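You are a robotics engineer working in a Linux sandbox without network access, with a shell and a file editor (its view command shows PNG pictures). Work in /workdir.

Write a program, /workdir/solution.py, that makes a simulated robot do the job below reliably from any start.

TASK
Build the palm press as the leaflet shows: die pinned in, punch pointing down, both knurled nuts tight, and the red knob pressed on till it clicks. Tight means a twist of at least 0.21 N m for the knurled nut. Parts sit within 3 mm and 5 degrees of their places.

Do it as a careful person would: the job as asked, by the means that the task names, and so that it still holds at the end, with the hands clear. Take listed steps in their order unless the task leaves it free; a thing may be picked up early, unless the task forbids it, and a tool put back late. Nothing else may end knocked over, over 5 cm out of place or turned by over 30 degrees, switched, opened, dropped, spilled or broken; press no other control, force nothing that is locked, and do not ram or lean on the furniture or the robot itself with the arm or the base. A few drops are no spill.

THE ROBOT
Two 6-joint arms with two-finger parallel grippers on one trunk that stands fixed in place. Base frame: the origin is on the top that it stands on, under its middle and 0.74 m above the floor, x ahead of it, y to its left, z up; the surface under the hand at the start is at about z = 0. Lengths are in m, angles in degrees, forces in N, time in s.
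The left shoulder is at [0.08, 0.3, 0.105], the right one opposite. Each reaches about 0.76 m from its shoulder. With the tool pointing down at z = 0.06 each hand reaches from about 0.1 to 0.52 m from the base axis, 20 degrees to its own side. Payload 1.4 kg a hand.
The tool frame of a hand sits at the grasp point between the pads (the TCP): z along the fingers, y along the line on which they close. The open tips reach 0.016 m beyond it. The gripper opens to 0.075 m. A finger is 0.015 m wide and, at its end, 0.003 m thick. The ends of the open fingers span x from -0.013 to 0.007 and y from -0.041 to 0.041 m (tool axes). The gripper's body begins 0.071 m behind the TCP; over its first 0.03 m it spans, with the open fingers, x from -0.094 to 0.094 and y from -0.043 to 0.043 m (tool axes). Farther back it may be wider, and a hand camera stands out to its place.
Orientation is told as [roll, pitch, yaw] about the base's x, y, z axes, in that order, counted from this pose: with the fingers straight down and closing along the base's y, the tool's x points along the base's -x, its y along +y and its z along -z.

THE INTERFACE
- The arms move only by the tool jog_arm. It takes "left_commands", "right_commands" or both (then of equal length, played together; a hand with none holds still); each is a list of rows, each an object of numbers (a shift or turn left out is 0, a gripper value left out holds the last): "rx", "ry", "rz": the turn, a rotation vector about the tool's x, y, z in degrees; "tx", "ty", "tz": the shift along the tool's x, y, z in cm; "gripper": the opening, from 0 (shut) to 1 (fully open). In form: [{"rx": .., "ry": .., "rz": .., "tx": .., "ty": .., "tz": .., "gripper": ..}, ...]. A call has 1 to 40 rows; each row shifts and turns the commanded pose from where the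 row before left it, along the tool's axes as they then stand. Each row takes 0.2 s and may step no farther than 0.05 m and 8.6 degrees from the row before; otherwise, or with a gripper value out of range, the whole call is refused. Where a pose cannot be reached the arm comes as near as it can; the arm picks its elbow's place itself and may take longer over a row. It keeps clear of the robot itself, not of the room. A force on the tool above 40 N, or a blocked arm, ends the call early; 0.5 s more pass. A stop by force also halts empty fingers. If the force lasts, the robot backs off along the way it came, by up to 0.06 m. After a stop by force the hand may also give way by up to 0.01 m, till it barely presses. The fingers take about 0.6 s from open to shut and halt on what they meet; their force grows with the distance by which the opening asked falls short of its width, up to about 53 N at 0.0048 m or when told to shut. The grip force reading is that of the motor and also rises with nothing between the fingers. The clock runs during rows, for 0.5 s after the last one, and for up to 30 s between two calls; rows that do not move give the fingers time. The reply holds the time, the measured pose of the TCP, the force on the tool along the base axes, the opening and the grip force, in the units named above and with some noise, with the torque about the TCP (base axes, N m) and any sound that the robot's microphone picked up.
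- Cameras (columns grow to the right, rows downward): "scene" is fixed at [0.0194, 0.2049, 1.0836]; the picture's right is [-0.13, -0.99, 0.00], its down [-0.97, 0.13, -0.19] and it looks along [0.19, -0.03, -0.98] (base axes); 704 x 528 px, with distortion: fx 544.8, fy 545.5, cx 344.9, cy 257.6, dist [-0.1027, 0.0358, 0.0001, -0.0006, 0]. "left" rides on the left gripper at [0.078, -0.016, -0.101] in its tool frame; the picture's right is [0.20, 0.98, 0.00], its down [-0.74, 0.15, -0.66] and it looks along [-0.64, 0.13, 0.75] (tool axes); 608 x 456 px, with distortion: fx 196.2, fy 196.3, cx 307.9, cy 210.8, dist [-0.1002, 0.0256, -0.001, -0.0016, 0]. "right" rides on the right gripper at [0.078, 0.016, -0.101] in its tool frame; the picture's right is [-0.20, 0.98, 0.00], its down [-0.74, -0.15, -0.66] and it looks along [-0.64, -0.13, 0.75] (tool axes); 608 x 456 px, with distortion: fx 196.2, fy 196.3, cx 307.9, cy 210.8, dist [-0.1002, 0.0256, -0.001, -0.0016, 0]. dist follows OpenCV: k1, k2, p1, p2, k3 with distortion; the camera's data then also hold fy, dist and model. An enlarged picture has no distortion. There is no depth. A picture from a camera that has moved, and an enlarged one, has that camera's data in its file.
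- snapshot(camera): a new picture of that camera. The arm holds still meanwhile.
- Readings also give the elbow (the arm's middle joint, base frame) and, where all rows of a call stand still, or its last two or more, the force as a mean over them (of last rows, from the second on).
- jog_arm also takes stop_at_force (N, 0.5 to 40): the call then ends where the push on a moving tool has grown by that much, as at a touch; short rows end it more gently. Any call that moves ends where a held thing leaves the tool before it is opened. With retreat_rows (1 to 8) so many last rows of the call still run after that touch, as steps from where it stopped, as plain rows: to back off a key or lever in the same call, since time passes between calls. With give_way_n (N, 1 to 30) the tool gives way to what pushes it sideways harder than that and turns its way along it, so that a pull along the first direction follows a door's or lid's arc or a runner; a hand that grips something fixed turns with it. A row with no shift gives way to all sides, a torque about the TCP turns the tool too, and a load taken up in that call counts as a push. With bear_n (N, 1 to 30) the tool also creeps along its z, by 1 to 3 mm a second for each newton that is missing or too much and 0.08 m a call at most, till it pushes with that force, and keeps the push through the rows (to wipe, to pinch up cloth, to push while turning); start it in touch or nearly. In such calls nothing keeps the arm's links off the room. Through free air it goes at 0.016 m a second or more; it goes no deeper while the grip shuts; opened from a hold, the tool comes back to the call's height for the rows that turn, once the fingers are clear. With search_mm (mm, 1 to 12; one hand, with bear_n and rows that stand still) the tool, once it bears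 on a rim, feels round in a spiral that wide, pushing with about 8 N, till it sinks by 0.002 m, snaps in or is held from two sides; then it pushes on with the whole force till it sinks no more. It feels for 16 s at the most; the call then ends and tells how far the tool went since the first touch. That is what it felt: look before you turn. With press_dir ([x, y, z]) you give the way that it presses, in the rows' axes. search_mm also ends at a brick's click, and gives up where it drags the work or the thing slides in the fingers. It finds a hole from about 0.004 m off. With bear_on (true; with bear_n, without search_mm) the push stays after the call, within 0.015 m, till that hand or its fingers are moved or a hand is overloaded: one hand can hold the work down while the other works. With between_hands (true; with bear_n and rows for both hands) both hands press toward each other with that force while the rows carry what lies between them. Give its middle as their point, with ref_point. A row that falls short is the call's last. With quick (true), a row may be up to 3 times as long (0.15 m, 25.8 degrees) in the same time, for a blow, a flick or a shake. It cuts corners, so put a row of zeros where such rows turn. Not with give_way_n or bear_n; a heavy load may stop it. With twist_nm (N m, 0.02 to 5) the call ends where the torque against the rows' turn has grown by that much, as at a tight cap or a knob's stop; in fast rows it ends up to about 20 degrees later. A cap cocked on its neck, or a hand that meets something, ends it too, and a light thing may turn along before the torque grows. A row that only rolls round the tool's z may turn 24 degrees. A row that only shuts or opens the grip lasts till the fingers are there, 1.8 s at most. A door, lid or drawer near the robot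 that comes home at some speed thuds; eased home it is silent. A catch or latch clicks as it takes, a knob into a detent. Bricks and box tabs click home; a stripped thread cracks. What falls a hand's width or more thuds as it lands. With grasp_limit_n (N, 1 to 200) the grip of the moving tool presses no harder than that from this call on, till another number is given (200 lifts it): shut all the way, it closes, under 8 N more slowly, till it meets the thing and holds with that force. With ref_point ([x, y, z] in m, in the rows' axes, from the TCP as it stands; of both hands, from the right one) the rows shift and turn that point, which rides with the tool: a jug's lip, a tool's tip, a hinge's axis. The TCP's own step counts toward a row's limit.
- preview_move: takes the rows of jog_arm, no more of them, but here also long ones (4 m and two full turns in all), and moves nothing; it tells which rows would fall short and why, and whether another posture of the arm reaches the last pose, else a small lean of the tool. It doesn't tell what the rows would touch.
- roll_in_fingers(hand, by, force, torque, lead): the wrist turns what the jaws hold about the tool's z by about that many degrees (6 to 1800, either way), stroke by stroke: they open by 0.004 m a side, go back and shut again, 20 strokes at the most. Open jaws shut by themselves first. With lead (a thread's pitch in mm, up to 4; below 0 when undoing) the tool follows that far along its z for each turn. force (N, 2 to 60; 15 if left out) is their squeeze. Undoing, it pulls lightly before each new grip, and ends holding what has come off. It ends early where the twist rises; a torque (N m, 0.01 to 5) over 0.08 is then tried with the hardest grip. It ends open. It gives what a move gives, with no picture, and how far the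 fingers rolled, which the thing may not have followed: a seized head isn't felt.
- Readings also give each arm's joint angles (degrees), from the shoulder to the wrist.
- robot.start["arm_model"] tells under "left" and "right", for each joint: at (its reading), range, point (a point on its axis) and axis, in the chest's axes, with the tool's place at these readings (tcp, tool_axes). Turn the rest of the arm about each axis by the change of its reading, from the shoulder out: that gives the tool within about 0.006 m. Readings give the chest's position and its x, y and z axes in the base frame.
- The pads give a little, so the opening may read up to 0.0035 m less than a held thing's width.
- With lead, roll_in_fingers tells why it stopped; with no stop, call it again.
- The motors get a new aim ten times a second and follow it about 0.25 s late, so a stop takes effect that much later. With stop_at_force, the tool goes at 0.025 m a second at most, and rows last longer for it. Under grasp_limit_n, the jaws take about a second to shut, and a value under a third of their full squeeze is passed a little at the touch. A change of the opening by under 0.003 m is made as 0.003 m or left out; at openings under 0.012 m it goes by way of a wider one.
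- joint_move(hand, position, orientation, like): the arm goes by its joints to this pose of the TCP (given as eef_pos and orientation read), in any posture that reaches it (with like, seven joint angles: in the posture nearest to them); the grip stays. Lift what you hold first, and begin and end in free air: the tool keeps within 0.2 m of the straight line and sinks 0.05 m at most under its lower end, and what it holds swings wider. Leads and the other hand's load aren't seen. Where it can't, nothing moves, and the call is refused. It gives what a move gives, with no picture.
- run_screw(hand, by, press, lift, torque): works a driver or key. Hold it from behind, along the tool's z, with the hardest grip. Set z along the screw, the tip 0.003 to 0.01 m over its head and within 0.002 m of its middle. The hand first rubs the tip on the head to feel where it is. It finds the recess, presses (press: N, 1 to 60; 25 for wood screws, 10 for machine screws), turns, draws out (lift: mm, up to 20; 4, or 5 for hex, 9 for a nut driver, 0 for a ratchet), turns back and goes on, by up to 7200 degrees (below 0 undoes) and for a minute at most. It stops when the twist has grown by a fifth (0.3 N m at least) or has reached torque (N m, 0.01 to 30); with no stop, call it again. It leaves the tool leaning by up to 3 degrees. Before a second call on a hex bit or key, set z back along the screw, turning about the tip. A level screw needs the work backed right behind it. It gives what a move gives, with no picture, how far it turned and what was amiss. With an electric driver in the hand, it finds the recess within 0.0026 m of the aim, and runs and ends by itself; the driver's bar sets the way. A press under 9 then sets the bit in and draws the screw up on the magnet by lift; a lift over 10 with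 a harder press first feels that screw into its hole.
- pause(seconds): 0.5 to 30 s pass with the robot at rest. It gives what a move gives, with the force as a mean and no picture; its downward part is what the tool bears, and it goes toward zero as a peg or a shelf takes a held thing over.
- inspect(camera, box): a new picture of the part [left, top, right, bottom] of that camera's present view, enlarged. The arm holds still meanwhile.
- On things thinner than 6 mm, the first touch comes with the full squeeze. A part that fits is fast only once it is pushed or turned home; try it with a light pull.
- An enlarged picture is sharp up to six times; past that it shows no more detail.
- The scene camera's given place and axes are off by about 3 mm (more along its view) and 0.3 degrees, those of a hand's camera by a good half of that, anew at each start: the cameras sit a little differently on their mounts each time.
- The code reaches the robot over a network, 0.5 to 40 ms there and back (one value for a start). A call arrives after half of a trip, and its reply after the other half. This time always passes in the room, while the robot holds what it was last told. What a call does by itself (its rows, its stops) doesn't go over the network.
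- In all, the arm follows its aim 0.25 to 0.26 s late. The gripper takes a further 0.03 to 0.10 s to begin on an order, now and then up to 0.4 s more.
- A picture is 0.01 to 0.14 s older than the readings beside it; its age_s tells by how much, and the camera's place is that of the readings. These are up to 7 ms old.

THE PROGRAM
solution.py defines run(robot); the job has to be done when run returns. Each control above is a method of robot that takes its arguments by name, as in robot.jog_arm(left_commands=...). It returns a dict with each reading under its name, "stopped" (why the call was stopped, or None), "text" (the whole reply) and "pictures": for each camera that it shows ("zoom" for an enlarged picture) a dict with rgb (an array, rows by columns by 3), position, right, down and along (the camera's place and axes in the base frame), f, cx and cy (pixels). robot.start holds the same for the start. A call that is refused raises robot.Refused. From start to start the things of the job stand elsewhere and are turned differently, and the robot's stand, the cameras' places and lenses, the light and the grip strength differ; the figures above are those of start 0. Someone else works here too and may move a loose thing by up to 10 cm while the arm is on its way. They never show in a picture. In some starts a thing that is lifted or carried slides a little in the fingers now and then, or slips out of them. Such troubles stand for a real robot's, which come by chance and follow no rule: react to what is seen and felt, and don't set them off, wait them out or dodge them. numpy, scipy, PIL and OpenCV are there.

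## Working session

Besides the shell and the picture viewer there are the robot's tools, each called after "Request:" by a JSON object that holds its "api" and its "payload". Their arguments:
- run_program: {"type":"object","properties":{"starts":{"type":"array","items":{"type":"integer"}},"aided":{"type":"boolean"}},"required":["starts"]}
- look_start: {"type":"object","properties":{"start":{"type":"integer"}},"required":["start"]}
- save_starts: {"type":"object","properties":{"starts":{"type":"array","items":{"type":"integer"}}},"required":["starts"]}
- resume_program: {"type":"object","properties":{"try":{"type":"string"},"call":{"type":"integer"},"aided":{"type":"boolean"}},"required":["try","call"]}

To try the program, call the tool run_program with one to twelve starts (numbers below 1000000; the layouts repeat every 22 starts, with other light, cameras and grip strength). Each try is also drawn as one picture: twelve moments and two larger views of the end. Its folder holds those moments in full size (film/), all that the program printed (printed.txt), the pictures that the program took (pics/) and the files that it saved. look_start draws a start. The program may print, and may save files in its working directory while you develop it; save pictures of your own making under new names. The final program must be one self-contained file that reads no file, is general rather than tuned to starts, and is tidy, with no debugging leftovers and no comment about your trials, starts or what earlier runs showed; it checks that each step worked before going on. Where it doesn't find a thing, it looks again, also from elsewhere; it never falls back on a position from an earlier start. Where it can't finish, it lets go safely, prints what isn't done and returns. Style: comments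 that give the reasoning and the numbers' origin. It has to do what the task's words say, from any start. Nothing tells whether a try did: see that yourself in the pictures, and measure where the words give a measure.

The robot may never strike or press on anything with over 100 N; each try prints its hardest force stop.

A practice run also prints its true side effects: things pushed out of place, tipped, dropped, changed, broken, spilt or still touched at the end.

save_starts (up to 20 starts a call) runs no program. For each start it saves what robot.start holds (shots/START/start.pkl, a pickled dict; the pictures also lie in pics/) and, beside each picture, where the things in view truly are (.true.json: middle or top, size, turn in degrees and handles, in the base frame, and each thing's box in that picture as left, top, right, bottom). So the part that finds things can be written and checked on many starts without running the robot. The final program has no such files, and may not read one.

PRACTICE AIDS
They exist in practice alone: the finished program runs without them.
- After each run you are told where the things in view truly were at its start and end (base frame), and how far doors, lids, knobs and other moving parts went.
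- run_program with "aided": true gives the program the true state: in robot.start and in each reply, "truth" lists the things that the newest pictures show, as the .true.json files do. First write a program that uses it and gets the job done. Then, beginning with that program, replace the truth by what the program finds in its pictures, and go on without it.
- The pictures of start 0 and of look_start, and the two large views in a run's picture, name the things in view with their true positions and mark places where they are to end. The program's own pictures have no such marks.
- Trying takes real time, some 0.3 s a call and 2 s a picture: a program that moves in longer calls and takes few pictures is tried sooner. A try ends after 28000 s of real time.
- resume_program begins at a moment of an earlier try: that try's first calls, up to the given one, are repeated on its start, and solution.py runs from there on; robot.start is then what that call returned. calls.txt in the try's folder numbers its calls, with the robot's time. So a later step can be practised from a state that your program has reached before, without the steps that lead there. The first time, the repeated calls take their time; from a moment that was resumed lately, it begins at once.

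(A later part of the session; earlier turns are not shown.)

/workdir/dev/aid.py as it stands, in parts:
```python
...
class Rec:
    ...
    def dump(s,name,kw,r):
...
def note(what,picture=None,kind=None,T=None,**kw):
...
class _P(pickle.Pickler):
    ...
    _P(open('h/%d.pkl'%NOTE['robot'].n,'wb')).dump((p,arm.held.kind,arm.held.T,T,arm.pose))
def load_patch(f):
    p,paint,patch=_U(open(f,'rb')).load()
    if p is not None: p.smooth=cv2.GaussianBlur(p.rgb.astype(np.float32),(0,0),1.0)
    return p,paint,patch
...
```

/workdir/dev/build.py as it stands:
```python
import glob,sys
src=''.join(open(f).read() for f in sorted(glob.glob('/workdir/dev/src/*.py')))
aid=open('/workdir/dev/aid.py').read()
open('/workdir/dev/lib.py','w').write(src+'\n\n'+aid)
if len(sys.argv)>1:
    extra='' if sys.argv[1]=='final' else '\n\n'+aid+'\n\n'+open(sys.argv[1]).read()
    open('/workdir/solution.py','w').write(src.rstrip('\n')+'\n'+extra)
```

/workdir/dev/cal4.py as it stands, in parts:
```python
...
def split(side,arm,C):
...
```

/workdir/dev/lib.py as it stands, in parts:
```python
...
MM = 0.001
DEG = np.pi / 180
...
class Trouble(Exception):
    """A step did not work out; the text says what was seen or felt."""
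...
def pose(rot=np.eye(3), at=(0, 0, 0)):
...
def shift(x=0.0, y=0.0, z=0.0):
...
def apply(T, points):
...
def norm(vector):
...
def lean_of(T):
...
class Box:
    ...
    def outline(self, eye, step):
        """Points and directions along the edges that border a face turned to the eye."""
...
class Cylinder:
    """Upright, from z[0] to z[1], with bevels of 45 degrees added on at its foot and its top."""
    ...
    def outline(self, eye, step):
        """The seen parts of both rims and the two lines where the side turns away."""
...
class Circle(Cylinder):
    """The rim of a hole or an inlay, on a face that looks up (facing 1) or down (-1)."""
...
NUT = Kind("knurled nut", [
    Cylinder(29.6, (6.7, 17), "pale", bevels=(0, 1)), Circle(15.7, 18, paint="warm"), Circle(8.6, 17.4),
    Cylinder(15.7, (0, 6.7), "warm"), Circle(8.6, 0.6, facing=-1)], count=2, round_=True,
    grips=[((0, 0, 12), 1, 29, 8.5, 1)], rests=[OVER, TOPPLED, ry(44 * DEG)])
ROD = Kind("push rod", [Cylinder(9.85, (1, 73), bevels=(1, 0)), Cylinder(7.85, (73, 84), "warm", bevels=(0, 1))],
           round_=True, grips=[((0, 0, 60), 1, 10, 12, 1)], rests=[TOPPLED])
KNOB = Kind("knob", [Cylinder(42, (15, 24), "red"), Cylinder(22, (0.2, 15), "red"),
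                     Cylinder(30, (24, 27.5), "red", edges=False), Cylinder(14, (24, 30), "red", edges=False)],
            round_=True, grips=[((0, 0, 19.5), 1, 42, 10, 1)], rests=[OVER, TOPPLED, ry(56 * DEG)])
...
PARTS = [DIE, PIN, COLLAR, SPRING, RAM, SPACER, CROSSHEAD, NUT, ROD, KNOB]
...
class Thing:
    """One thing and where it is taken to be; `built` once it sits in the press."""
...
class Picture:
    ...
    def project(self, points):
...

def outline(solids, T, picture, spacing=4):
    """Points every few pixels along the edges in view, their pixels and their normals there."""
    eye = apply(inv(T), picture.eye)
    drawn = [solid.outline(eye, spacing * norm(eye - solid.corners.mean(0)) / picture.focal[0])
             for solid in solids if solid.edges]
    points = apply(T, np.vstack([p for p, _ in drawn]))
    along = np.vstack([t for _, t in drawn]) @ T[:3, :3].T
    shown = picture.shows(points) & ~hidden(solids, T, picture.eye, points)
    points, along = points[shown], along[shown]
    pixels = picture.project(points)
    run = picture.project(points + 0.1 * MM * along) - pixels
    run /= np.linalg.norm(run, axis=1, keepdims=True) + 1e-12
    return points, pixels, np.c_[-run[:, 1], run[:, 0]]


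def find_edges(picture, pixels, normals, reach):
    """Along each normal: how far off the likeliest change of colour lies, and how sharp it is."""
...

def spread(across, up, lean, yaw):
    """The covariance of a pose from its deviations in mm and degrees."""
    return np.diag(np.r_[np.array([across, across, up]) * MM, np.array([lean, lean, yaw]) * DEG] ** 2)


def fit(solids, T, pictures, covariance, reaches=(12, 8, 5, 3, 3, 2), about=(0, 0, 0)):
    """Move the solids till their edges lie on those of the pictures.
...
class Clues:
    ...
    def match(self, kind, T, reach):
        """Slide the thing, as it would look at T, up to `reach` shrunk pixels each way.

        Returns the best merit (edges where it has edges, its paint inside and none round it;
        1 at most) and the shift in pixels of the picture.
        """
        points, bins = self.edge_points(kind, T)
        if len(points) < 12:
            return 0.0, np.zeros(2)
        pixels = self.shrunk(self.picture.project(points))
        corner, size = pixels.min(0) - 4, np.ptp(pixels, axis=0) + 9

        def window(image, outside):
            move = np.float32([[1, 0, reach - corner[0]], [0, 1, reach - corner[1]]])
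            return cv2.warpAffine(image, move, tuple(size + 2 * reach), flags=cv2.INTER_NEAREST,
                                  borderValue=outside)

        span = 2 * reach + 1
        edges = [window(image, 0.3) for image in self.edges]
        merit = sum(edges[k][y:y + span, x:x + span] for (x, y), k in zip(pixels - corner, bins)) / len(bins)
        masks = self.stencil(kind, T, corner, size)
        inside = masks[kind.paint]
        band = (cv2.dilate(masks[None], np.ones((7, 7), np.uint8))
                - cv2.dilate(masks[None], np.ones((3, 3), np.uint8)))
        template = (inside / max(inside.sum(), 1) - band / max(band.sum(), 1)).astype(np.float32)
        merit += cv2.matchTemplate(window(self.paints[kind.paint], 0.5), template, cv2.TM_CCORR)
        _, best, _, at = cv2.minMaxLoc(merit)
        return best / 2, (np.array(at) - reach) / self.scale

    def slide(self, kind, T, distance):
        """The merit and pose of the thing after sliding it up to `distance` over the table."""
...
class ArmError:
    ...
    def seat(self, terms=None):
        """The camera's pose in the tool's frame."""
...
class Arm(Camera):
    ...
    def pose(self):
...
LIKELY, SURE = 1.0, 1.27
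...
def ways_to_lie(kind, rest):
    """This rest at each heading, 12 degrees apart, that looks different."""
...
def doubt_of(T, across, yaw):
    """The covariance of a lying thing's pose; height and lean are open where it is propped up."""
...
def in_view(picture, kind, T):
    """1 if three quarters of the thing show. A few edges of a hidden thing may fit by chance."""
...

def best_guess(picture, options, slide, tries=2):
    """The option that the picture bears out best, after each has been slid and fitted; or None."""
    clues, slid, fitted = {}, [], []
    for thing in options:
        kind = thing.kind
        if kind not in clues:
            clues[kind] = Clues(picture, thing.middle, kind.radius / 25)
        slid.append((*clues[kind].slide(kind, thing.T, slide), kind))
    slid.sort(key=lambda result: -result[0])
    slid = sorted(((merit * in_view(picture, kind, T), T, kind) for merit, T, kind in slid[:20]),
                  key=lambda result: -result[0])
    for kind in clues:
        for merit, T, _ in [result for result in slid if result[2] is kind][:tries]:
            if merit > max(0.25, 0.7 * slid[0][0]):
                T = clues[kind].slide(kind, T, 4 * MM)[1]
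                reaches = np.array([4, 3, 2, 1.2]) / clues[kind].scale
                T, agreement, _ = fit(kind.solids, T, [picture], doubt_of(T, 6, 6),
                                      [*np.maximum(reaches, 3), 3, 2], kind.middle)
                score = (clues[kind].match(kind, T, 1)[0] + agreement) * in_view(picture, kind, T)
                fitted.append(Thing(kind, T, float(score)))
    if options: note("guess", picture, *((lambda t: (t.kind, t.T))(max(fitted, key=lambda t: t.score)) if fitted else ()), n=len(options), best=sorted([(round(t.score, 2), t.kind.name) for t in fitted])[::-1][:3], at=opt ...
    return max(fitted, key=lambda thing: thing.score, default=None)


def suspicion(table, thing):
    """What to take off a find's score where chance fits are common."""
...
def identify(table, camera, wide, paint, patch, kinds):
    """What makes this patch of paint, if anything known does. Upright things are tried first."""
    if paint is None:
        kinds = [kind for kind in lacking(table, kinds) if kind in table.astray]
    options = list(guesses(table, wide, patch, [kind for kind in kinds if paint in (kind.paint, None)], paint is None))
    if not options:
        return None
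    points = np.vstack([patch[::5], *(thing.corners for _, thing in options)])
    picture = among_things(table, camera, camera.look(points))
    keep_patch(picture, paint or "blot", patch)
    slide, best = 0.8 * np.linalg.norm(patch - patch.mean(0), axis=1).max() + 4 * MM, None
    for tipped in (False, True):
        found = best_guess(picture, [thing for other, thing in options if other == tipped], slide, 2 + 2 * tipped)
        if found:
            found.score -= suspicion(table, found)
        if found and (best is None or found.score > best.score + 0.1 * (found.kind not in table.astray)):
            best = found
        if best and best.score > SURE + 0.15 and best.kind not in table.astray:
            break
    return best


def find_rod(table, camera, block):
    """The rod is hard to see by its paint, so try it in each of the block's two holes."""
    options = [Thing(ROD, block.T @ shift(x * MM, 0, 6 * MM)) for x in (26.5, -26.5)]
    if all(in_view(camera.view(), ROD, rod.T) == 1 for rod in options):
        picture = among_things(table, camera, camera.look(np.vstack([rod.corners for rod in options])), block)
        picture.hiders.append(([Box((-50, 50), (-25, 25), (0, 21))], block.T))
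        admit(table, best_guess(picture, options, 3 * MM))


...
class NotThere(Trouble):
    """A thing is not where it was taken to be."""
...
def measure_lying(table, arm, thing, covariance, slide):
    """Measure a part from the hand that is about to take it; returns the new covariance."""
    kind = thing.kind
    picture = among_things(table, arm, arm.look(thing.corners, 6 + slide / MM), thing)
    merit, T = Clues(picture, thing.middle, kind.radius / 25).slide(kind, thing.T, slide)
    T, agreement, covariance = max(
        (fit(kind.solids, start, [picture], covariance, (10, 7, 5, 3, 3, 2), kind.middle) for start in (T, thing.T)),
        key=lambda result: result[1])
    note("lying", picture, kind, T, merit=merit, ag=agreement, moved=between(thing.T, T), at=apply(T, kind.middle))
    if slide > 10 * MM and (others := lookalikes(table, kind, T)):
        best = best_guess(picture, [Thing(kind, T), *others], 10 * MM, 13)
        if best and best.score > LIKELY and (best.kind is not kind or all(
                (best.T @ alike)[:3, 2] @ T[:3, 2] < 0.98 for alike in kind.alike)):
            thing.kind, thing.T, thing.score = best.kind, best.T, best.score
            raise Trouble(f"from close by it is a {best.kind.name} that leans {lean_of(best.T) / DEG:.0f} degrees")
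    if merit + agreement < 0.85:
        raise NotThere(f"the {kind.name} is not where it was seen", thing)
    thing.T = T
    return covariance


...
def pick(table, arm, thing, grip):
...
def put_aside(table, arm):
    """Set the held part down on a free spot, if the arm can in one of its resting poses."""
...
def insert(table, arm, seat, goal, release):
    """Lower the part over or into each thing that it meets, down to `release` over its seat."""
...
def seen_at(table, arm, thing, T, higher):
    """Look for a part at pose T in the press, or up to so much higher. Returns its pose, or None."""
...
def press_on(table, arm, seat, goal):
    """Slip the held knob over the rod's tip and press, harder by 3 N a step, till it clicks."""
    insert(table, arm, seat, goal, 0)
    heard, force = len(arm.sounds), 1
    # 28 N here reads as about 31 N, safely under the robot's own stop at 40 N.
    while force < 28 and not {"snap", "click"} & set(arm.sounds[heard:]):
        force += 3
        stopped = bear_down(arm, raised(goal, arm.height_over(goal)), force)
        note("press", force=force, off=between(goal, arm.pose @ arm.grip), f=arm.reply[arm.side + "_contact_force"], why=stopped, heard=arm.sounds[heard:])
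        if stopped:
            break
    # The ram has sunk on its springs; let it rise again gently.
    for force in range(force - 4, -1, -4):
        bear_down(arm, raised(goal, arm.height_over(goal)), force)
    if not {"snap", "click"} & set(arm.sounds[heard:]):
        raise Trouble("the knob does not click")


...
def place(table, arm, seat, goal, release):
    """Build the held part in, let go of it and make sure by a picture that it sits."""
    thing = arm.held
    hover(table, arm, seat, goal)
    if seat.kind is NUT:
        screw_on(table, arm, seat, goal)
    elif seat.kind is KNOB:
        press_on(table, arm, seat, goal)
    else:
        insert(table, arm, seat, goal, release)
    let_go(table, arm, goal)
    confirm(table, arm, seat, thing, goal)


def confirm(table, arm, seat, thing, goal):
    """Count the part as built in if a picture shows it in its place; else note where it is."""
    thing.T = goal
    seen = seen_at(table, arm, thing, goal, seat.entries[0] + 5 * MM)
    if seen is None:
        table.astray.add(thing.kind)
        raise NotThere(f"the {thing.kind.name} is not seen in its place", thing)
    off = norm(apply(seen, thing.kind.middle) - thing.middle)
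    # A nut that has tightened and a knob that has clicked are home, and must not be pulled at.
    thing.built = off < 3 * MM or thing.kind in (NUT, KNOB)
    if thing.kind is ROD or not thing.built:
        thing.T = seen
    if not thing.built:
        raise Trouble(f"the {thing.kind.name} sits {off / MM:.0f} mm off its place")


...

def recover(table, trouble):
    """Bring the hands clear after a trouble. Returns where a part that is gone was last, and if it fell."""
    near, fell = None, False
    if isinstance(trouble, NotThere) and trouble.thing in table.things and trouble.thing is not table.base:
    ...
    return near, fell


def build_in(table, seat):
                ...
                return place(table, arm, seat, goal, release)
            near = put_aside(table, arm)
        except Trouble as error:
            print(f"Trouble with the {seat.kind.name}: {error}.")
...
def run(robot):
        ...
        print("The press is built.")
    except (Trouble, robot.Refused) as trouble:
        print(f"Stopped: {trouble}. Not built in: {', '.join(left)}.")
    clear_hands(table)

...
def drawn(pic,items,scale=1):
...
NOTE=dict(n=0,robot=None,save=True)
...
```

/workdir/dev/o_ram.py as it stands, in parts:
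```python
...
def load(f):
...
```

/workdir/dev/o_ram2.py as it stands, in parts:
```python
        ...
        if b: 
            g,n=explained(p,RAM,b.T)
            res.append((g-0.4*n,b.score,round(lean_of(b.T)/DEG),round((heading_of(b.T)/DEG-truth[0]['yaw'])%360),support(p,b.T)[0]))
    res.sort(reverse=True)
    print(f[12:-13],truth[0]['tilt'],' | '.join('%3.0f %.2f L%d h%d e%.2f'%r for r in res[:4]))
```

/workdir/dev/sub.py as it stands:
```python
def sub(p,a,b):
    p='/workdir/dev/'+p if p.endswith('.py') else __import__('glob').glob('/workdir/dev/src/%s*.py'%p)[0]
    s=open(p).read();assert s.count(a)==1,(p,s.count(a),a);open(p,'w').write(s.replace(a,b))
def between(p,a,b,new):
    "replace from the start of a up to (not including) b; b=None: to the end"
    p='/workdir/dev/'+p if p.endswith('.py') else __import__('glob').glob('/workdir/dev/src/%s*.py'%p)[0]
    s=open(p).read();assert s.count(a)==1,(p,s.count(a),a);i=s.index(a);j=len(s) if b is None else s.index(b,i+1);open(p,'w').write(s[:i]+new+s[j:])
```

```bash
cd /workdir/dev; cat > e14.py <<'EOF'
from sub import *
sub('30','''def outline(solids, T, picture, spacing=4):
    """Points every few pixels along the edges in view, their pixels and their normals there."""''','''def outline(solids, T, picture, spacing=4, only=None):
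    """Points every few pixels along the edges in view (or `only` some solids'), their pixels and normals."""''')
sub('30','for solid in solids if solid.edges]','for solid in only or solids if solid.edges]')
sub('30','''def spread(across''','''def evidence(solids, T, picture):
    """How far the edges found beat chance (0.4), summed over the solids as standard scores.

    So a pose that explains more of the picture wins, and small telling features have their say.
    """
    total = 0.0
    for solid in solids:
        _, pixels, normals = outline(solids, T, picture, only=[solid]) if solid.edges else ((), (), ())
        if len(pixels):
            offset, sharp = find_edges(picture, pixels, normals, 3)
            total += (np.mean((np.abs(offset) < 1.5) & (sharp > 3)) - 0.4) * np.sqrt(len(pixels))
    return total


def spread(across''')
EOF
python3 e14.py; python3 build.py; sed -i 's/g,n=explained(p,RAM,b.T)/g,n=evidence(RAM.solids,b.T,p),0/; s/%3.0f %.2f L%d h%d e%.2f/%4.1f %.2f L%d h%d e%.2f/' o_ram2.py; python3 o_ram2.py; cat > o_ast.py <<'EOF'
from o_ram import *
NOTE['save']=False; NOTE['log']=open('/dev/null','w')
class TB: 
    astray=set(PARTS)
    def floor(s,p): return 0.0
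last=None
for f in sorted(sum((glob.glob('ly/*%s*lying_%s*.pkl'%(sys.argv[1],k)) for k in sys.argv[2:]),[])):
    n=int(f.split('_')[2])
    if last and last[0]==f[:15] and n-last[1]<4: continue
    last=f[:15],n
    p,kind,T,truth,kw=load(f)
    if not truth: continue
    res=[];t0=time.time()
    for r,rest in enumerate(kind.rests):
        there=shift(*apply(T,kind.middle)[:2])
        b=best_guess(p,[Thing(kind,there@w) for w in ways_to_lie(kind,rest)]+[Thing(kind,T)]*(r==0),10*MM,2)
        if b: res.append((evidence(kind.solids,b.T,p),b.score,round(lean_of(b.T)/DEG)))
    res.sort(reverse=True)
    t=min(truth,key=lambda t:norm(np.array(t['centre'])-apply(T,kind.middle)))
    print(f[12:-4],t['tilt'],' | '.join('%4.1f %.2f L%d'%r for r in res[:3]),'%.0fs'%(time.time()-t0))
EOF
python3 o_ast.py 111 knurl knob die collar spacer cross push
```

```text
120_0046_guess 15 18.9 1.31 L15 h270 e0.83 |  1.9 0.74 L180 h78 e0.75 |  0.9 0.76 L180 h258 e0.61 | -0.1 0.57 L49 h265 e0.15
120_0373_lying 15 20.9 1.55 L15 h271 e0.88 |  5.5 0.92 L91 h90 e0.34 |  4.9 1.28 L152 h271 e0.37 |  3.3 1.05 L45 h90 e0.44
120_0375_lying 15 23.7 1.41 L15 h270 e0.95 |  6.5 1.03 L91 h90 e0.45 |  5.2 1.22 L147 h270 e0.50 |  5.2 0.82 L89 h270 e0.25
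123_0121_guess 90 15.5 1.39 L90 h269 e0.65 | 11.1 1.36 L136 h88 e0.54 | 10.9 1.29 L90 h90 e0.27 |  4.0 1.15 L48 h89 e0.25
123_0440_lying 90 15.8 1.38 L89 h270 e0.55 | 11.6 1.26 L91 h90 e0.28 | 11.0 1.14 L132 h88 e0.41 |  1.8 1.06 L46 h90 e0.15
123_0442_lying 90 15.4 1.36 L89 h270 e0.65 | 11.1 1.26 L91 h90 e0.25 |  4.7 1.08 L138 h270 e0.66 |  3.5 1.08 L50 h90 e0.22
123_0449_guess 90 16.0 1.41 L90 h270 e0.49 | 13.5 1.31 L91 h90 e0.30 | 10.6 1.33 L136 h88 e0.46 |  3.8 1.06 L133 h270 e0.12
123_0459_guess 90 16.5 1.40 L90 h270 e0.61 |  7.5 1.22 L90 h90 e0.06 |  3.0 1.00 L152 h270 e0.62 |  1.3 0.87 L28 h90 e0.23
123_0464_lying 90 13.0 1.53 L103 h90 e0.34 | 12.5 1.57 L90 h270 e0.45 |  4.9 1.36 L90 h90 e0.14 |  0.1 0.94 L166 h269 e0.26
123_0466_lying 90 18.7 1.51 L90 h270 e0.64 |  9.2 1.14 L90 h90 e0.12 |  6.7 1.35 L109 h90 e0.46 | -2.0 0.96 L160 h268 e0.17
123_0493_guess 90 15.5 1.40 L90 h270 e0.46 |  9.6 1.26 L90 h90 e0.14 |  7.2 1.26 L64 h271 e0.30 |  6.3 1.06 L116 h90 e0.26
123_0506_guess 90 14.6 1.41 L90 h270 e0.59 | 12.0 1.35 L90 h90 e0.41 |  4.7 1.03 L142 h270 e0.48 |  1.0 0.90 L180 h90 e0.35
123_0514_lying 90 22.6 1.47 L90 h270 e0.74 | 16.8 1.39 L90 h90 e0.40 |  7.8 1.22 L46 h270 e0.45 |  5.8 1.10 L141 h90 e0.55
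123_0520_lying 90 13.7 1.59 L90 h270 e0.50 |  7.9 1.39 L90 h90 e0.20 |  7.7 1.40 L90 h90 e0.21 | -2.3 0.88 L167 h269 e0.06
123_0522_lying 90 14.6 1.56 L90 h270 e0.60 |  8.4 1.37 L90 h90 e0.11 |  1.2 1.06 L90 h90 e0.08 | -2.4 0.85 L162 h268 e0.20
123_0543_guess 90 17.6 1.61 L90 h270 e0.74 |  9.9 1.42 L90 h90 e0.24 |  9.8 1.43 L90 h90 e0.25 |  2.1 1.04 L165 h272 e0.19
123_0548_lying 90 18.5 1.27 L91 h270 e0.90 | 12.4 1.20 L89 h89 e0.51 | 11.7 1.21 L89 h90 e0.53 |  5.4 1.00 L120 h90 e0.36
123_0550_lying 90 16.7 1.16 L90 h270 e0.83 | 10.2 1.06 L89 h90 e0.48 |  7.8 1.08 L114 h90 e0.25 |  1.8 0.81 L62 h90 e0.35
124_0076_guess 90 19.9 1.50 L91 h89 e0.74 | 15.0 1.45 L89 h269 e0.42 |  8.3 1.22 L148 h268 e0.75 |  5.0 1.15 L32 h88 e0.30
111_0110_lying_die 0 22.5 1.75 L1 |  8.5 1.43 L179 | -5.3 0.64 L90 1s
111_0132_lying_die 0 24.8 1.79 L0 |  9.0 1.45 L180 | -1.1 0.75 L91 1s
111_0163_lying_die 0 24.0 1.81 L0 |  8.9 1.42 L180 | -3.6 0.81 L90 1s
111_0201_lying_diepin 0  8.0 1.59 L0 | -2.5 0.82 L90 | -2.9 0.87 L72 0s
111_0265_lying_collar 0  7.4 1.67 L1 | -1.3 1.09 L90 0s
111_0310_lying_collar 0 10.3 1.59 L0 | -3.6 0.75 L90 0s
111_0332_lying_collar 0  8.1 1.75 L1 | -1.8 1.07 L90 0s
111_0511_lying_spacer 0  7.7 1.66 L0 | -1.2 0.89 L90 0s
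111_0582_lying_spacer 0  7.2 1.72 L0 | -3.5 0.90 L90 0s
111_0619_lying_crosshead 0 17.9 1.82 L0 | 10.7 1.19 L90 0s
111_0663_lying_knurlednut 0 14.1 1.29 L0 | -4.0 0.76 L180 | -4.0 0.78 L42 1s
111_0818_lying_knurlednut 0 14.9 1.24 L0 | -1.6 0.80 L180 | -3.8 0.70 L44 1s
111_1279_lying_knurlednut 0  0s
111_1349_lying_knurlednut 180  6.2 0.96 L180 |  5.2 0.95 L0 | -2.5 0.64 L42 0s
111_1606_lying_knurlednut 180 -3.8 0.61 L90 | -6.2 0.40 L180 | -7.3 0.60 L90 0s
```

```bash
cd /workdir/dev; cat > o_nut2.py <<'EOF'
from o_ram import *
NOTE['save']=False; NOTE['log']=open('/dev/null','w')
ims=[]
for key,r in [('111_1349',1),('111_1351',1),('111_0818',0)]:
    f=glob.glob('ly/*%s_lying*.pkl'%key)[0]
    p,kind,T,truth,kw=load(f)
    b=best_guess(p,[Thing(kind,shift(*apply(T,kind.middle)[:2])@kind.rests[r])],10*MM,2)
    print(b.score,b.middle*1000,evidence(kind.solids,b.T,p))
    c=p.project(b.middle);s=int(22*MM*p.focal[0]/norm(p.eye-T[:3,3]))
    k=600/(2*s)
    ims.append(np.vstack([cv2.getRectSubPix(drawn(p,[(kind.solids,b.T)] if d else [],k),(600,500),tuple(map(float,(c+.5)*k)))[::-1,::-1] for d in (0,1)]))
cv2.imwrite('/workdir/view/a.png',np.hstack(ims))
EOF
python3 o_nut2.py
```

```text
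0.9616032955199874 [ 405.6  -339.32   10.06] 6.193655395119604
0.9844101796205016 [ 404.91 -337.81   10.41] 6.475503802167853
1.232600212097168 [ 378.43 -195.61    8.64] 14.692599782681171
```

View /workdir/view/a.png

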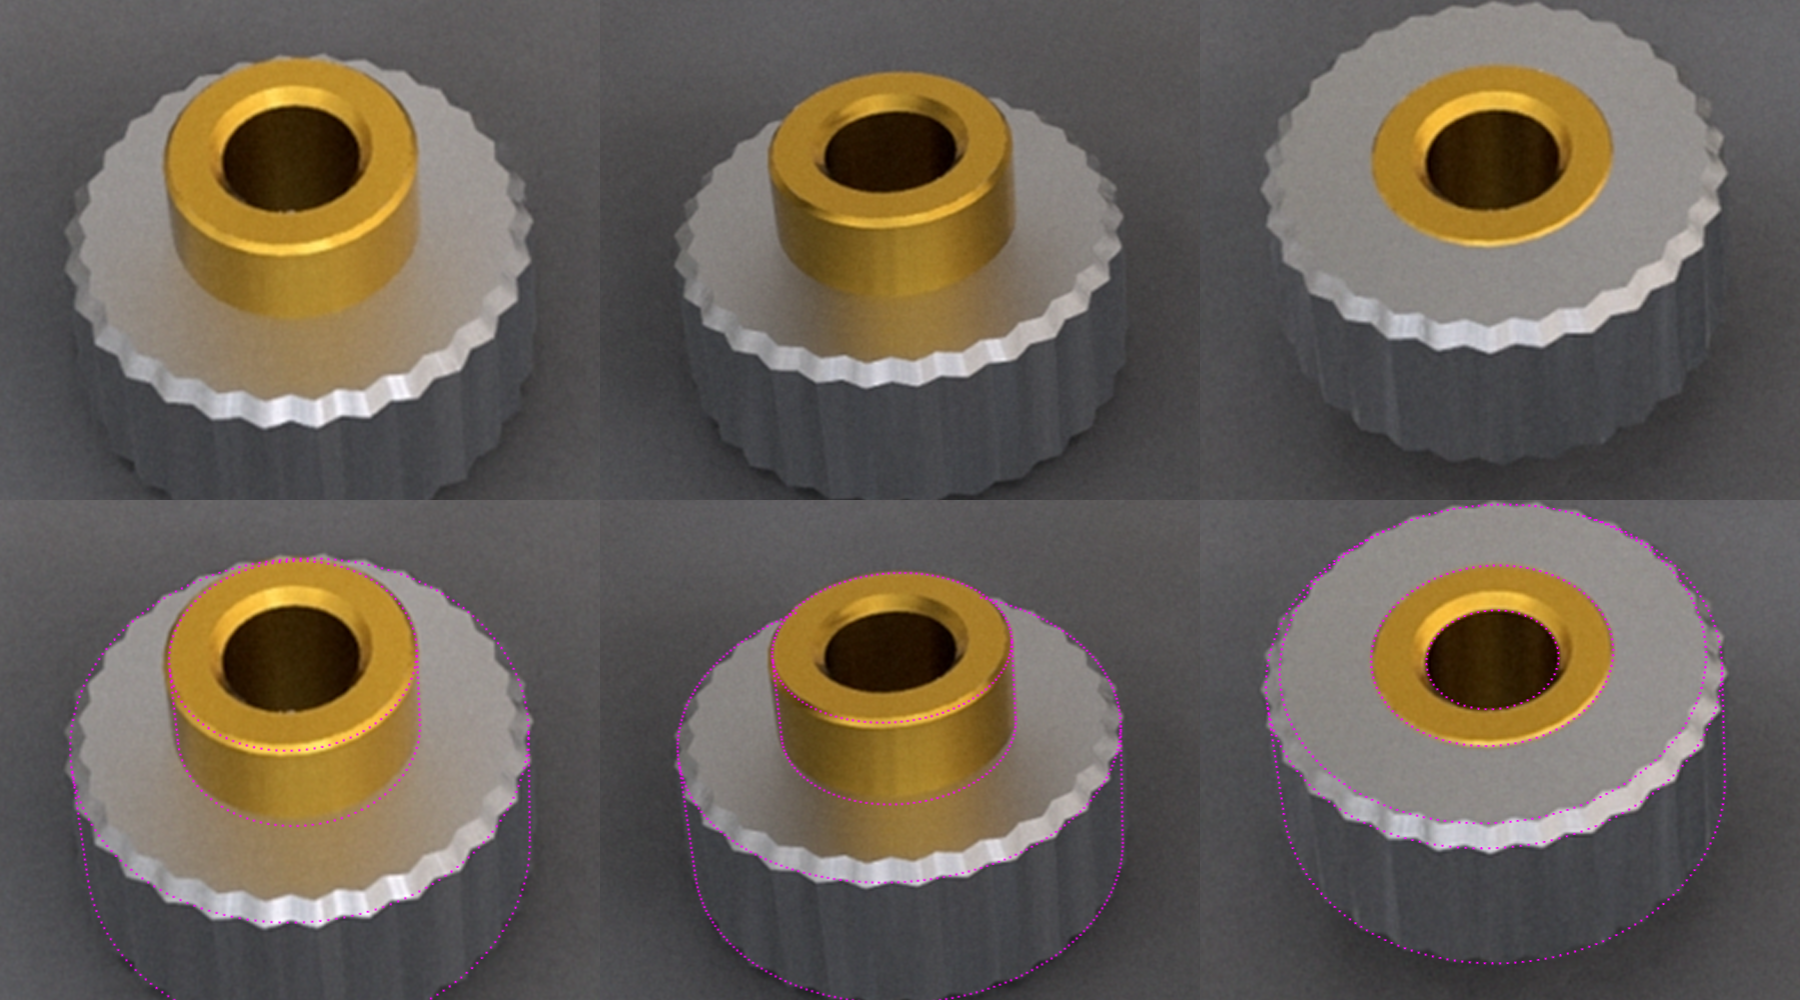

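```bash
cd /workdir/dev; cat > e15.py <<'EOF'
from sub import *
sub('25','Cylinder(29.6, (6.7, 17), "pale", bevels=(0, 1))','Cylinder(29.6, (7.2, 17), "pale", bevels=(1, 1))')
sub('25','Cylinder(15.7, (0, 6.7), "warm"), Circle(8.6, 0.6, facing=-1)]','Cylinder(15.9, (0.5, 6.2), "warm", bevels=(0.5, 0)), Circle(8.6, 0.6, facing=-1)]')
sub('35','''        inside = masks[kind.paint]
''','''        inside = masks[kind.paint] > sum(masks[paint] for paint in masks if paint not in (kind.paint, None))
''')
sub('55','''                T = clues[kind].slide(kind, T, 4 * MM)[1]
                reaches = np.array([4, 3, 2, 1.2]) / clues[kind].scale
                T, agreement, _ = fit(kind.solids, T, [picture], doubt_of(T, 6, 6),
                                      [*np.maximum(reaches, 3), 3, 2], kind.middle)
                score = (clues[kind].match(kind, T, 1)[0] + agreement) * in_view(picture, kind, T)
                fitted.append(Thing(kind, T, float(score)))
''','''                start = clues[kind].slide(kind, T, 4 * MM)[1]
                reaches = np.array([4, 3, 2, 1.2]) / clues[kind].scale
                T, agreement, _ = fit(kind.solids, start, [picture], doubt_of(T, 6, 6),
                                      [*np.maximum(reaches, 3), 3, 2], kind.middle)
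                score = (clues[kind].match(kind, T, 1)[0] + agreement) * in_view(picture, kind, T)
                if T[2, :3] @ start[2, :3] > np.cos(15 * DEG):
                    fitted.append(Thing(kind, T, float(score)))
''')
sub('55','''    return max(fitted, key=lambda thing: thing.score, default=None)
''','''    return best_of(picture, fitted)
''')
sub('55','''def best_guess(picture''','''def best_of(picture, finds):
    """The find with the best score; between close ones of its kind the picture's details decide."""
    best = max(finds, key=lambda thing: thing.score, default=None)
    close = [thing for thing in finds if thing.kind is best.kind and thing.score > best.score - 0.2]
    return max(close, key=lambda thing: evidence(thing.kind.solids, thing.T, picture), default=None)


def best_guess(picture''')
between('55','''    slide, best = 0.8 *''','def find_rod','''    slide, finds = 0.8 * np.linalg.norm(patch - patch.mean(0), axis=1).max() + 4 * MM, []
    for tipped in (False, True):
        if found := best_guess(picture, [thing for other, thing in options if other == tipped], slide, 2 + 2 * tipped):
            found.score -= suspicion(table, found)
            if found.score > SURE + 0.15 and found.kind not in table.astray and not tipped:
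                return found
            finds.append(found)
    return best_of(picture, finds)


''')
EOF
python3 e15.py; python3 build.py; python3 o_nut2.py; python3 o_ast.py 035 knurl; cat o_id.py
```

```text
1.1825155743792013 [ 404.98 -339.12   11.18] 15.064387252776678
1.1411114496991814 [ 404.54 -337.67   11.02] 13.454709503302505
1.2680259866099204 [ 377.98 -195.67    9.07] 15.856978831121165
110_0575_lying_knurlednut 0 13.8 1.23 L0 | -2.4 0.79 L179 | -3.6 0.76 L39 1s
110_0660_lying_knurlednut 0 16.0 1.33 L0 | -0.3 0.90 L180 | -4.8 0.74 L44 1s
111_0663_lying_knurlednut 0 14.8 1.32 L0 | -3.8 0.79 L42 | -5.1 0.76 L179 1s
111_0818_lying_knurlednut 0 15.9 1.27 L0 | -0.5 0.80 L89 | -1.7 0.79 L179 1s
111_1279_lying_knurlednut 0  0s
111_1349_lying_knurlednut 180 15.1 1.18 L179 |  6.7 1.01 L0 | -1.2 0.64 L44 1s
111_1606_lying_knurlednut 180 -8.4 0.68 L90 | -9.0 0.43 L44 | -9.1 0.60 L90 1s
112_0552_lying_knurlednut 0 16.0 1.30 L0 | -1.1 0.81 L180 | -2.9 0.77 L40 1s
112_0643_lying_knurlednut 0 16.7 1.24 L0 | -2.7 0.67 L44 | -3.6 0.67 L180 1s
113_0600_lying_knurlednut 0 14.9 1.35 L0 | -3.1 0.84 L179 | -4.5 0.76 L43 1s
113_0738_lying_knurlednut 0 14.9 1.36 L0 | -3.4 0.78 L179 | -4.3 0.75 L45 1s
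114_0585_lying_knurlednut 0 15.7 1.38 L0 | -2.7 0.86 L179 | -4.1 0.77 L43 1s
114_0724_lying_knurlednut 0 16.6 1.30 L0 | -0.7 1.00 L37 | -3.1 0.90 L180 1s
114_0745_lying_knurlednut 0 13.8 1.29 L0 | -4.2 0.90 L40 | -5.4 0.81 L179 1s
115_0664_lying_knurlednut 0 16.5 1.39 L0 | -2.2 0.85 L179 | -3.3 0.81 L44 1s
115_0799_lying_knurlednut 0 16.2 1.37 L0 | -2.1 0.83 L179 | -3.8 0.76 L44 1s
118_0572_lying_knurlednut 0 16.2 1.37 L0 | -3.3 0.88 L179 | -3.5 0.85 L48 1s
118_0681_lying_knurlednut 0 17.4 1.34 L0 | -2.5 0.79 L180 | -4.6 0.79 L90 1s
119_0635_lying_knurlednut 0 16.3 1.39 L0 | -1.2 0.86 L179 | -3.5 0.74 L43 1s
119_0747_lying_knurlednut 0 15.9 1.32 L0 | -1.3 0.87 L179 | -3.7 0.82 L90 1s
120_0552_lying_knurlednut 0 17.5 1.37 L0 | -1.4 0.92 L179 | -3.2 0.90 L89 1s
120_0704_lying_knurlednut 0 15.2 1.22 L0 | -1.3 0.77 L179 | -5.1 0.59 L45 1s
121_0687_lying_knurlednut 0 18.5 1.40 L0 | -2.7 0.75 L180 | -5.9 0.67 L46 1s
121_0810_lying_knurlednut 0 15.7 1.37 L1 | -1.4 0.83 L89 | -3.7 0.79 L44 1s
123_0746_lying_knurlednut 0 16.5 1.35 L0 | -2.6 0.85 L179 | -5.1 0.75 L44 1s
123_0873_lying_knurlednut 0 16.2 1.34 L0 | -0.6 0.87 L179 | -3.4 0.78 L42 1s
from lib import *
import glob,cProfile,pstats
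class N: n=0
NOTE['robot']=N();NOTE['save']=False
t0=time.time();print('import ok')
def go():
  for f in sorted(glob.glob('/workdir/runs/027_start32/v/*.pkl'))[3:32]:
    p,paint,patch=load_patch(f)
    if paint is None: wide=p;continue
    if p is None or 'wide' not in dir(): continue
    class C:
        def look(s,pts): return p
    class Tb:
        arms=[]
        def standing(s,*a): return []
    identify(Tb(),C(),wide,paint,patch,LOOSE)
cProfile.run('go()','/tmp/prof');pstats.Stats('/tmp/prof').sort_stats('cumtime').print_stats(14)
```

```bash
cd /workdir/dev; cat > e16.py <<'EOF'
from sub import *
between('90','def confirm','def recover','''def confirm(table, arm, seat, thing, goal, fastened):
    """Count the part as built in if a picture shows it in its place; else note where it is."""
    thing.T = goal
    seen = seen_at(table, arm, thing, goal, seat.entries[0] + 5 * MM)
    if seen is None and not fastened:
        table.astray.add(thing.kind)
        raise NotThere(f"the {thing.kind.name} is not seen in its place", thing)
    off = 0 if seen is None else norm(apply(seen, thing.kind.middle) - thing.middle)
    # A nut that has tightened and a knob that has clicked are home, and must not be pulled at.
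    thing.built = fastened or off < 3 * MM and thing.kind not in (NUT, KNOB)
    if thing.kind is ROD or not thing.built:
        thing.T = seen
    if not thing.built:
        raise Trouble(f"the {thing.kind.name} sits loose, {off / MM:.0f} mm off its place")


def fell_home(table, seat, near):
    """Whether a part that slipped out right over its seat has dropped into it."""
    if norm(near[:2] - seat.T[:2, 3]) > 25 * MM:
        return False
    thing = Thing(seat.kind, seat.T)
    table.things.append(thing)
    confirm(table, min(table.arms, key=lambda arm: norm(arm.pose[:3, 3] - near)), seat, thing, seat.T, False)
    return True


''')
sub('90','    confirm(table, arm, seat, thing, goal)\n','    confirm(table, arm, seat, thing, goal, seat.kind in (NUT, KNOB))\n')
sub('90','''            near = put_aside(table, arm)
        except Trouble as error:''','''            # It may be held another way than is thought, so it gets a close look before the next pick.
            table.astray.add(seat.kind)
            near = put_aside(table, arm)
        except (Trouble, table.scene.robot.Refused) as error:''')
sub('90','''    except (Trouble, robot.Refused) as trouble:
        print(f"Stopped: {trouble}. Not built in: {', '.join(left)}.")
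''','''    except Exception as trouble:    # whatever it was, the hands have to be cleared
        print(f"Stopped: {trouble}. Not built in: {', '.join(left)}.")
        note("STOP", why=traceback.format_exc()[-900:])
''')
sub('80','''    insert(table, arm, seat, goal, 0)
    heard, force = len(arm.sounds), 1
''','''    heard, force = len(arm.sounds), 1
    insert(table, arm, seat, goal, 0)
''')
sub('70','''    note("lying", picture''','''    keep_lying(picture, kind, T)
    note("lying", picture''')
sub('aid.py','def load_patch(f):','''def keep_lying(pic,kind,T):
    if not NOTE.get('keep'): return
    os.makedirs('l',exist_ok=True);import copy;p=copy.copy(pic);p.smooth=None
    _P(open('l/%d_%s.pkl'%(NOTE['robot'].n,kind.name.replace(' ','')),'wb')).dump((p,kind,T,[],{}))
def load_patch(f):''')
EOF
python3 e16.py; python3 build.py; cat o_relay.py; df -h /workdir | tail -1; du -sh ../runs
```

```text
from lib import *
class N: n=0
NOTE['robot']=N()
import sys
run=sys.argv[1];kinds=sys.argv[2].split(',')
fs=sorted(int(f[:-4]) for f in os.listdir('/workdir/runs/%s/st'%run))
rng=np.random.default_rng(1)
for f in fs:
    tb,num=load_state(run,f);seat=seats_of(tb)[num];kind=seat.kind
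    if num in(3,5,8,11) or not any(k in kind.name for k in kinds): continue
    for a in tb.arms: a.q=np.r_[-25*DEG,LIFTED,0];a.shunned=[]
    thing=[t for t in tb.best(kind) if not t.built][0]
    for r,rest in enumerate(kind.rests):
      for trial in range(int(sys.argv[3])):
        for _ in range(100):
            p=np.array([rng.uniform(.15,.42),rng.uniform(-.35,.35),.01])
            if nearest(p[None,None],tb.standing(thing)+FIXTURES,.2)[0]>kind.radius+.012: break
        thing.T=shift(*p[:2])@spin(rng.uniform(0,7))@rest;s='';t0=time.time()
        for k in range(5):
            c={};plan=plan_direct(tb,thing,thing.T,seat,c);rel=plan_relay(tb,thing,seat,c) if plan.merit<.12 else Plan()
            if plan.merit>.3*rel.merit: s+=' SEAT %.2f g%d t%d>%d rel%d'%(plan.merit,plan.grip.key[0],tilt_of(thing.T@plan.grip.T)/DEG,round(np.arccos(-(plan.goal@plan.grip.T)[2,2])/DEG),plan.release*1000);break
            if not rel.merit: s+=' NONE';break
            g=rel.goal;up=g[2,:3]
            s+=' relay %.3f g%d t%d>%d lean%d drop%d;'%(rel.merit,rel.grip.key[0],tilt_of(other.T@rel.grip.T)/DEG,round(tilt_of(g@rel.grip.T)/DEG),round(lean_of(g)/DEG),round(apply(g,kind.corners)[:,2].min()*1000))
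            rs=[x[1] for x in ways_to_set_down(rel.arm,kind,g,rel.grip)];x=min(rs,key=lambda x:norm(x[2,:3]-up));thing.T=shift(*apply(g,kind.middle)[:2])@x
        print(kind.name,r,'lean',round(lean_of(rest)/DEG),p[:2],s,'%.0fs'%(time.time()-t0),flush=True)
/dev/vda        252G   16G   66G  19% /
14G	../runs
```

```bash
cd /workdir/dev; ls; wc -l src/*.py; cat o_relay.py; cat t_x.py; cat build.py
```

```text
__pycache__
aid.py
base.py
build.py
cal1.pkl
cal1.py
cal2.pkl
cal2.py
cal3.py
cal4.py
cal5.py
cal6.py
cal7.py
cal8.py
cmp.py
dims.py
dims2.py
e1.py
e10.py
e11.py
e12.py
e13.py
e14.py
e15.py
e16.py
e2.py
e3.py
e4.py
e5.py
e6.py
e7.py
e8.py
e9.py
fd.py
fd2.py
grip.py
kin.py
kin0.py
lay.py
lay2.py
leaf
lib.py
lib35.py
ly
meas.py
mont.py
o_71.py
o_71b.py
o_a.py
o_ast.py
o_b.py
o_calls.py
o_coil.py
o_coil2.py
o_coil3.py
o_felt.py
o_held.py
o_held2.py
o_id.py
o_kept.py
o_l.py
o_l2.py
o_leaf.py
o_leaf2.py
o_leaf3.py
o_ly.py
o_nut.py
o_nut2.py
o_oor.py
o_pale.py
o_pale2.py
o_pale3.py
o_plan.py
o_plan2.py
o_pv.py
o_pv2.py
o_pv3.py
o_pv4.py
o_ram.py
o_ram2.py
o_ram3.py
o_ram4.py
o_relay.py
o_tr.py
o_txt.py
o_wall.py
plot.py
pv2.pkl
room.py
src
src_029
src_030
src_035
stiff.py
stiff2.py
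stops.py
sub.py
t_cal.py
t_common.py
t_pv.py
t_seq.py
t_settle.py
t_views.py
t_x.py
tl.sh
vis.py
vv.py
x0.pkl
   115 src/10_geometry.py
   161 src/20_shapes.py
   133 src/25_things.py
   154 src/30_pictures.py
   122 src/35_colours.py
   148 src/40_arm.py
   263 src/45_hand.py
   181 src/50_table.py
   271 src/55_finding.py
    98 src/60_survey.py
   602 src/70_handling.py
   114 src/80_fastening.py
   195 src/90_job.py
  2557 total
from lib import *
class N: n=0
NOTE['robot']=N()
import sys
run=sys.argv[1];kinds=sys.argv[2].split(',')
fs=sorted(int(f[:-4]) for f in os.listdir('/workdir/runs/%s/st'%run))
rng=np.random.default_rng(1)
for f in fs:
    tb,num=load_state(run,f);seat=seats_of(tb)[num];kind=seat.kind
    if num in(3,5,8,11) or not any(k in kind.name for k in kinds): continue
    for a in tb.arms: a.q=np.r_[-25*DEG,LIFTED,0];a.shunned=[]
    thing=[t for t in tb.best(kind) if not t.built][0]
    for r,rest in enumerate(kind.rests):
      for trial in range(int(sys.argv[3])):
        for _ in range(100):
            p=np.array([rng.uniform(.15,.42),rng.uniform(-.35,.35),.01])
            if nearest(p[None,None],tb.standing(thing)+FIXTURES,.2)[0]>kind.radius+.012: break
        thing.T=shift(*p[:2])@spin(rng.uniform(0,7))@rest;s='';t0=time.time()
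        for k in range(5):
            c={};plan=plan_direct(tb,thing,thing.T,seat,c);rel=plan_relay(tb,thing,seat,c) if plan.merit<.12 else Plan()
            if plan.merit>.3*rel.merit: s+=' SEAT %.2f g%d t%d>%d rel%d'%(plan.merit,plan.grip.key[0],tilt_of(thing.T@plan.grip.T)/DEG,round(np.arccos(-(plan.goal@plan.grip.T)[2,2])/DEG),plan.release*1000);break
            if not rel.merit: s+=' NONE';break
            g=rel.goal;up=g[2,:3]
            s+=' relay %.3f g%d t%d>%d lean%d drop%d;'%(rel.merit,rel.grip.key[0],tilt_of(other.T@rel.grip.T)/DEG,round(tilt_of(g@rel.grip.T)/DEG),round(lean_of(g)/DEG),round(apply(g,kind.corners)[:,2].min()*1000))
            rs=[x[1] for x in ways_to_set_down(rel.arm,kind,g,rel.grip)];x=min(rs,key=lambda x:norm(x[2,:3]-up));thing.T=shift(*apply(g,kind.middle)[:2])@x
        print(kind.name,r,'lean',round(lean_of(rest)/DEG),p[:2],s,'%.0fs'%(time.time()-t0),flush=True)
_run=run
def run(robot):
    robot=NOTE['robot']=Rec(robot,limit=3200,calls=1800);NOTE['keep']=True;NOTE['log']=open('log.txt','w');t0=time.process_time()
    try: _run(robot)
    except (Exception,Watchdog) as e: print('CRASH',repr(e),traceback.format_exc()[-700:])
    print('cpu',round(time.process_time()-t0),'real',round(time.time()-robot.t0))
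import glob,sys
src=''.join(open(f).read() for f in sorted(glob.glob('/workdir/dev/src/*.py')))
aid=open('/workdir/dev/aid.py').read()
open('/workdir/dev/lib.py','w').write(src+'\n\n'+aid)
if len(sys.argv)>1:
    extra='' if sys.argv[1]=='final' else '\n\n'+aid+'\n\n'+open(sys.argv[1]).read()
    open('/workdir/solution.py','w').write(src.rstrip('\n')+'\n'+extra)
```

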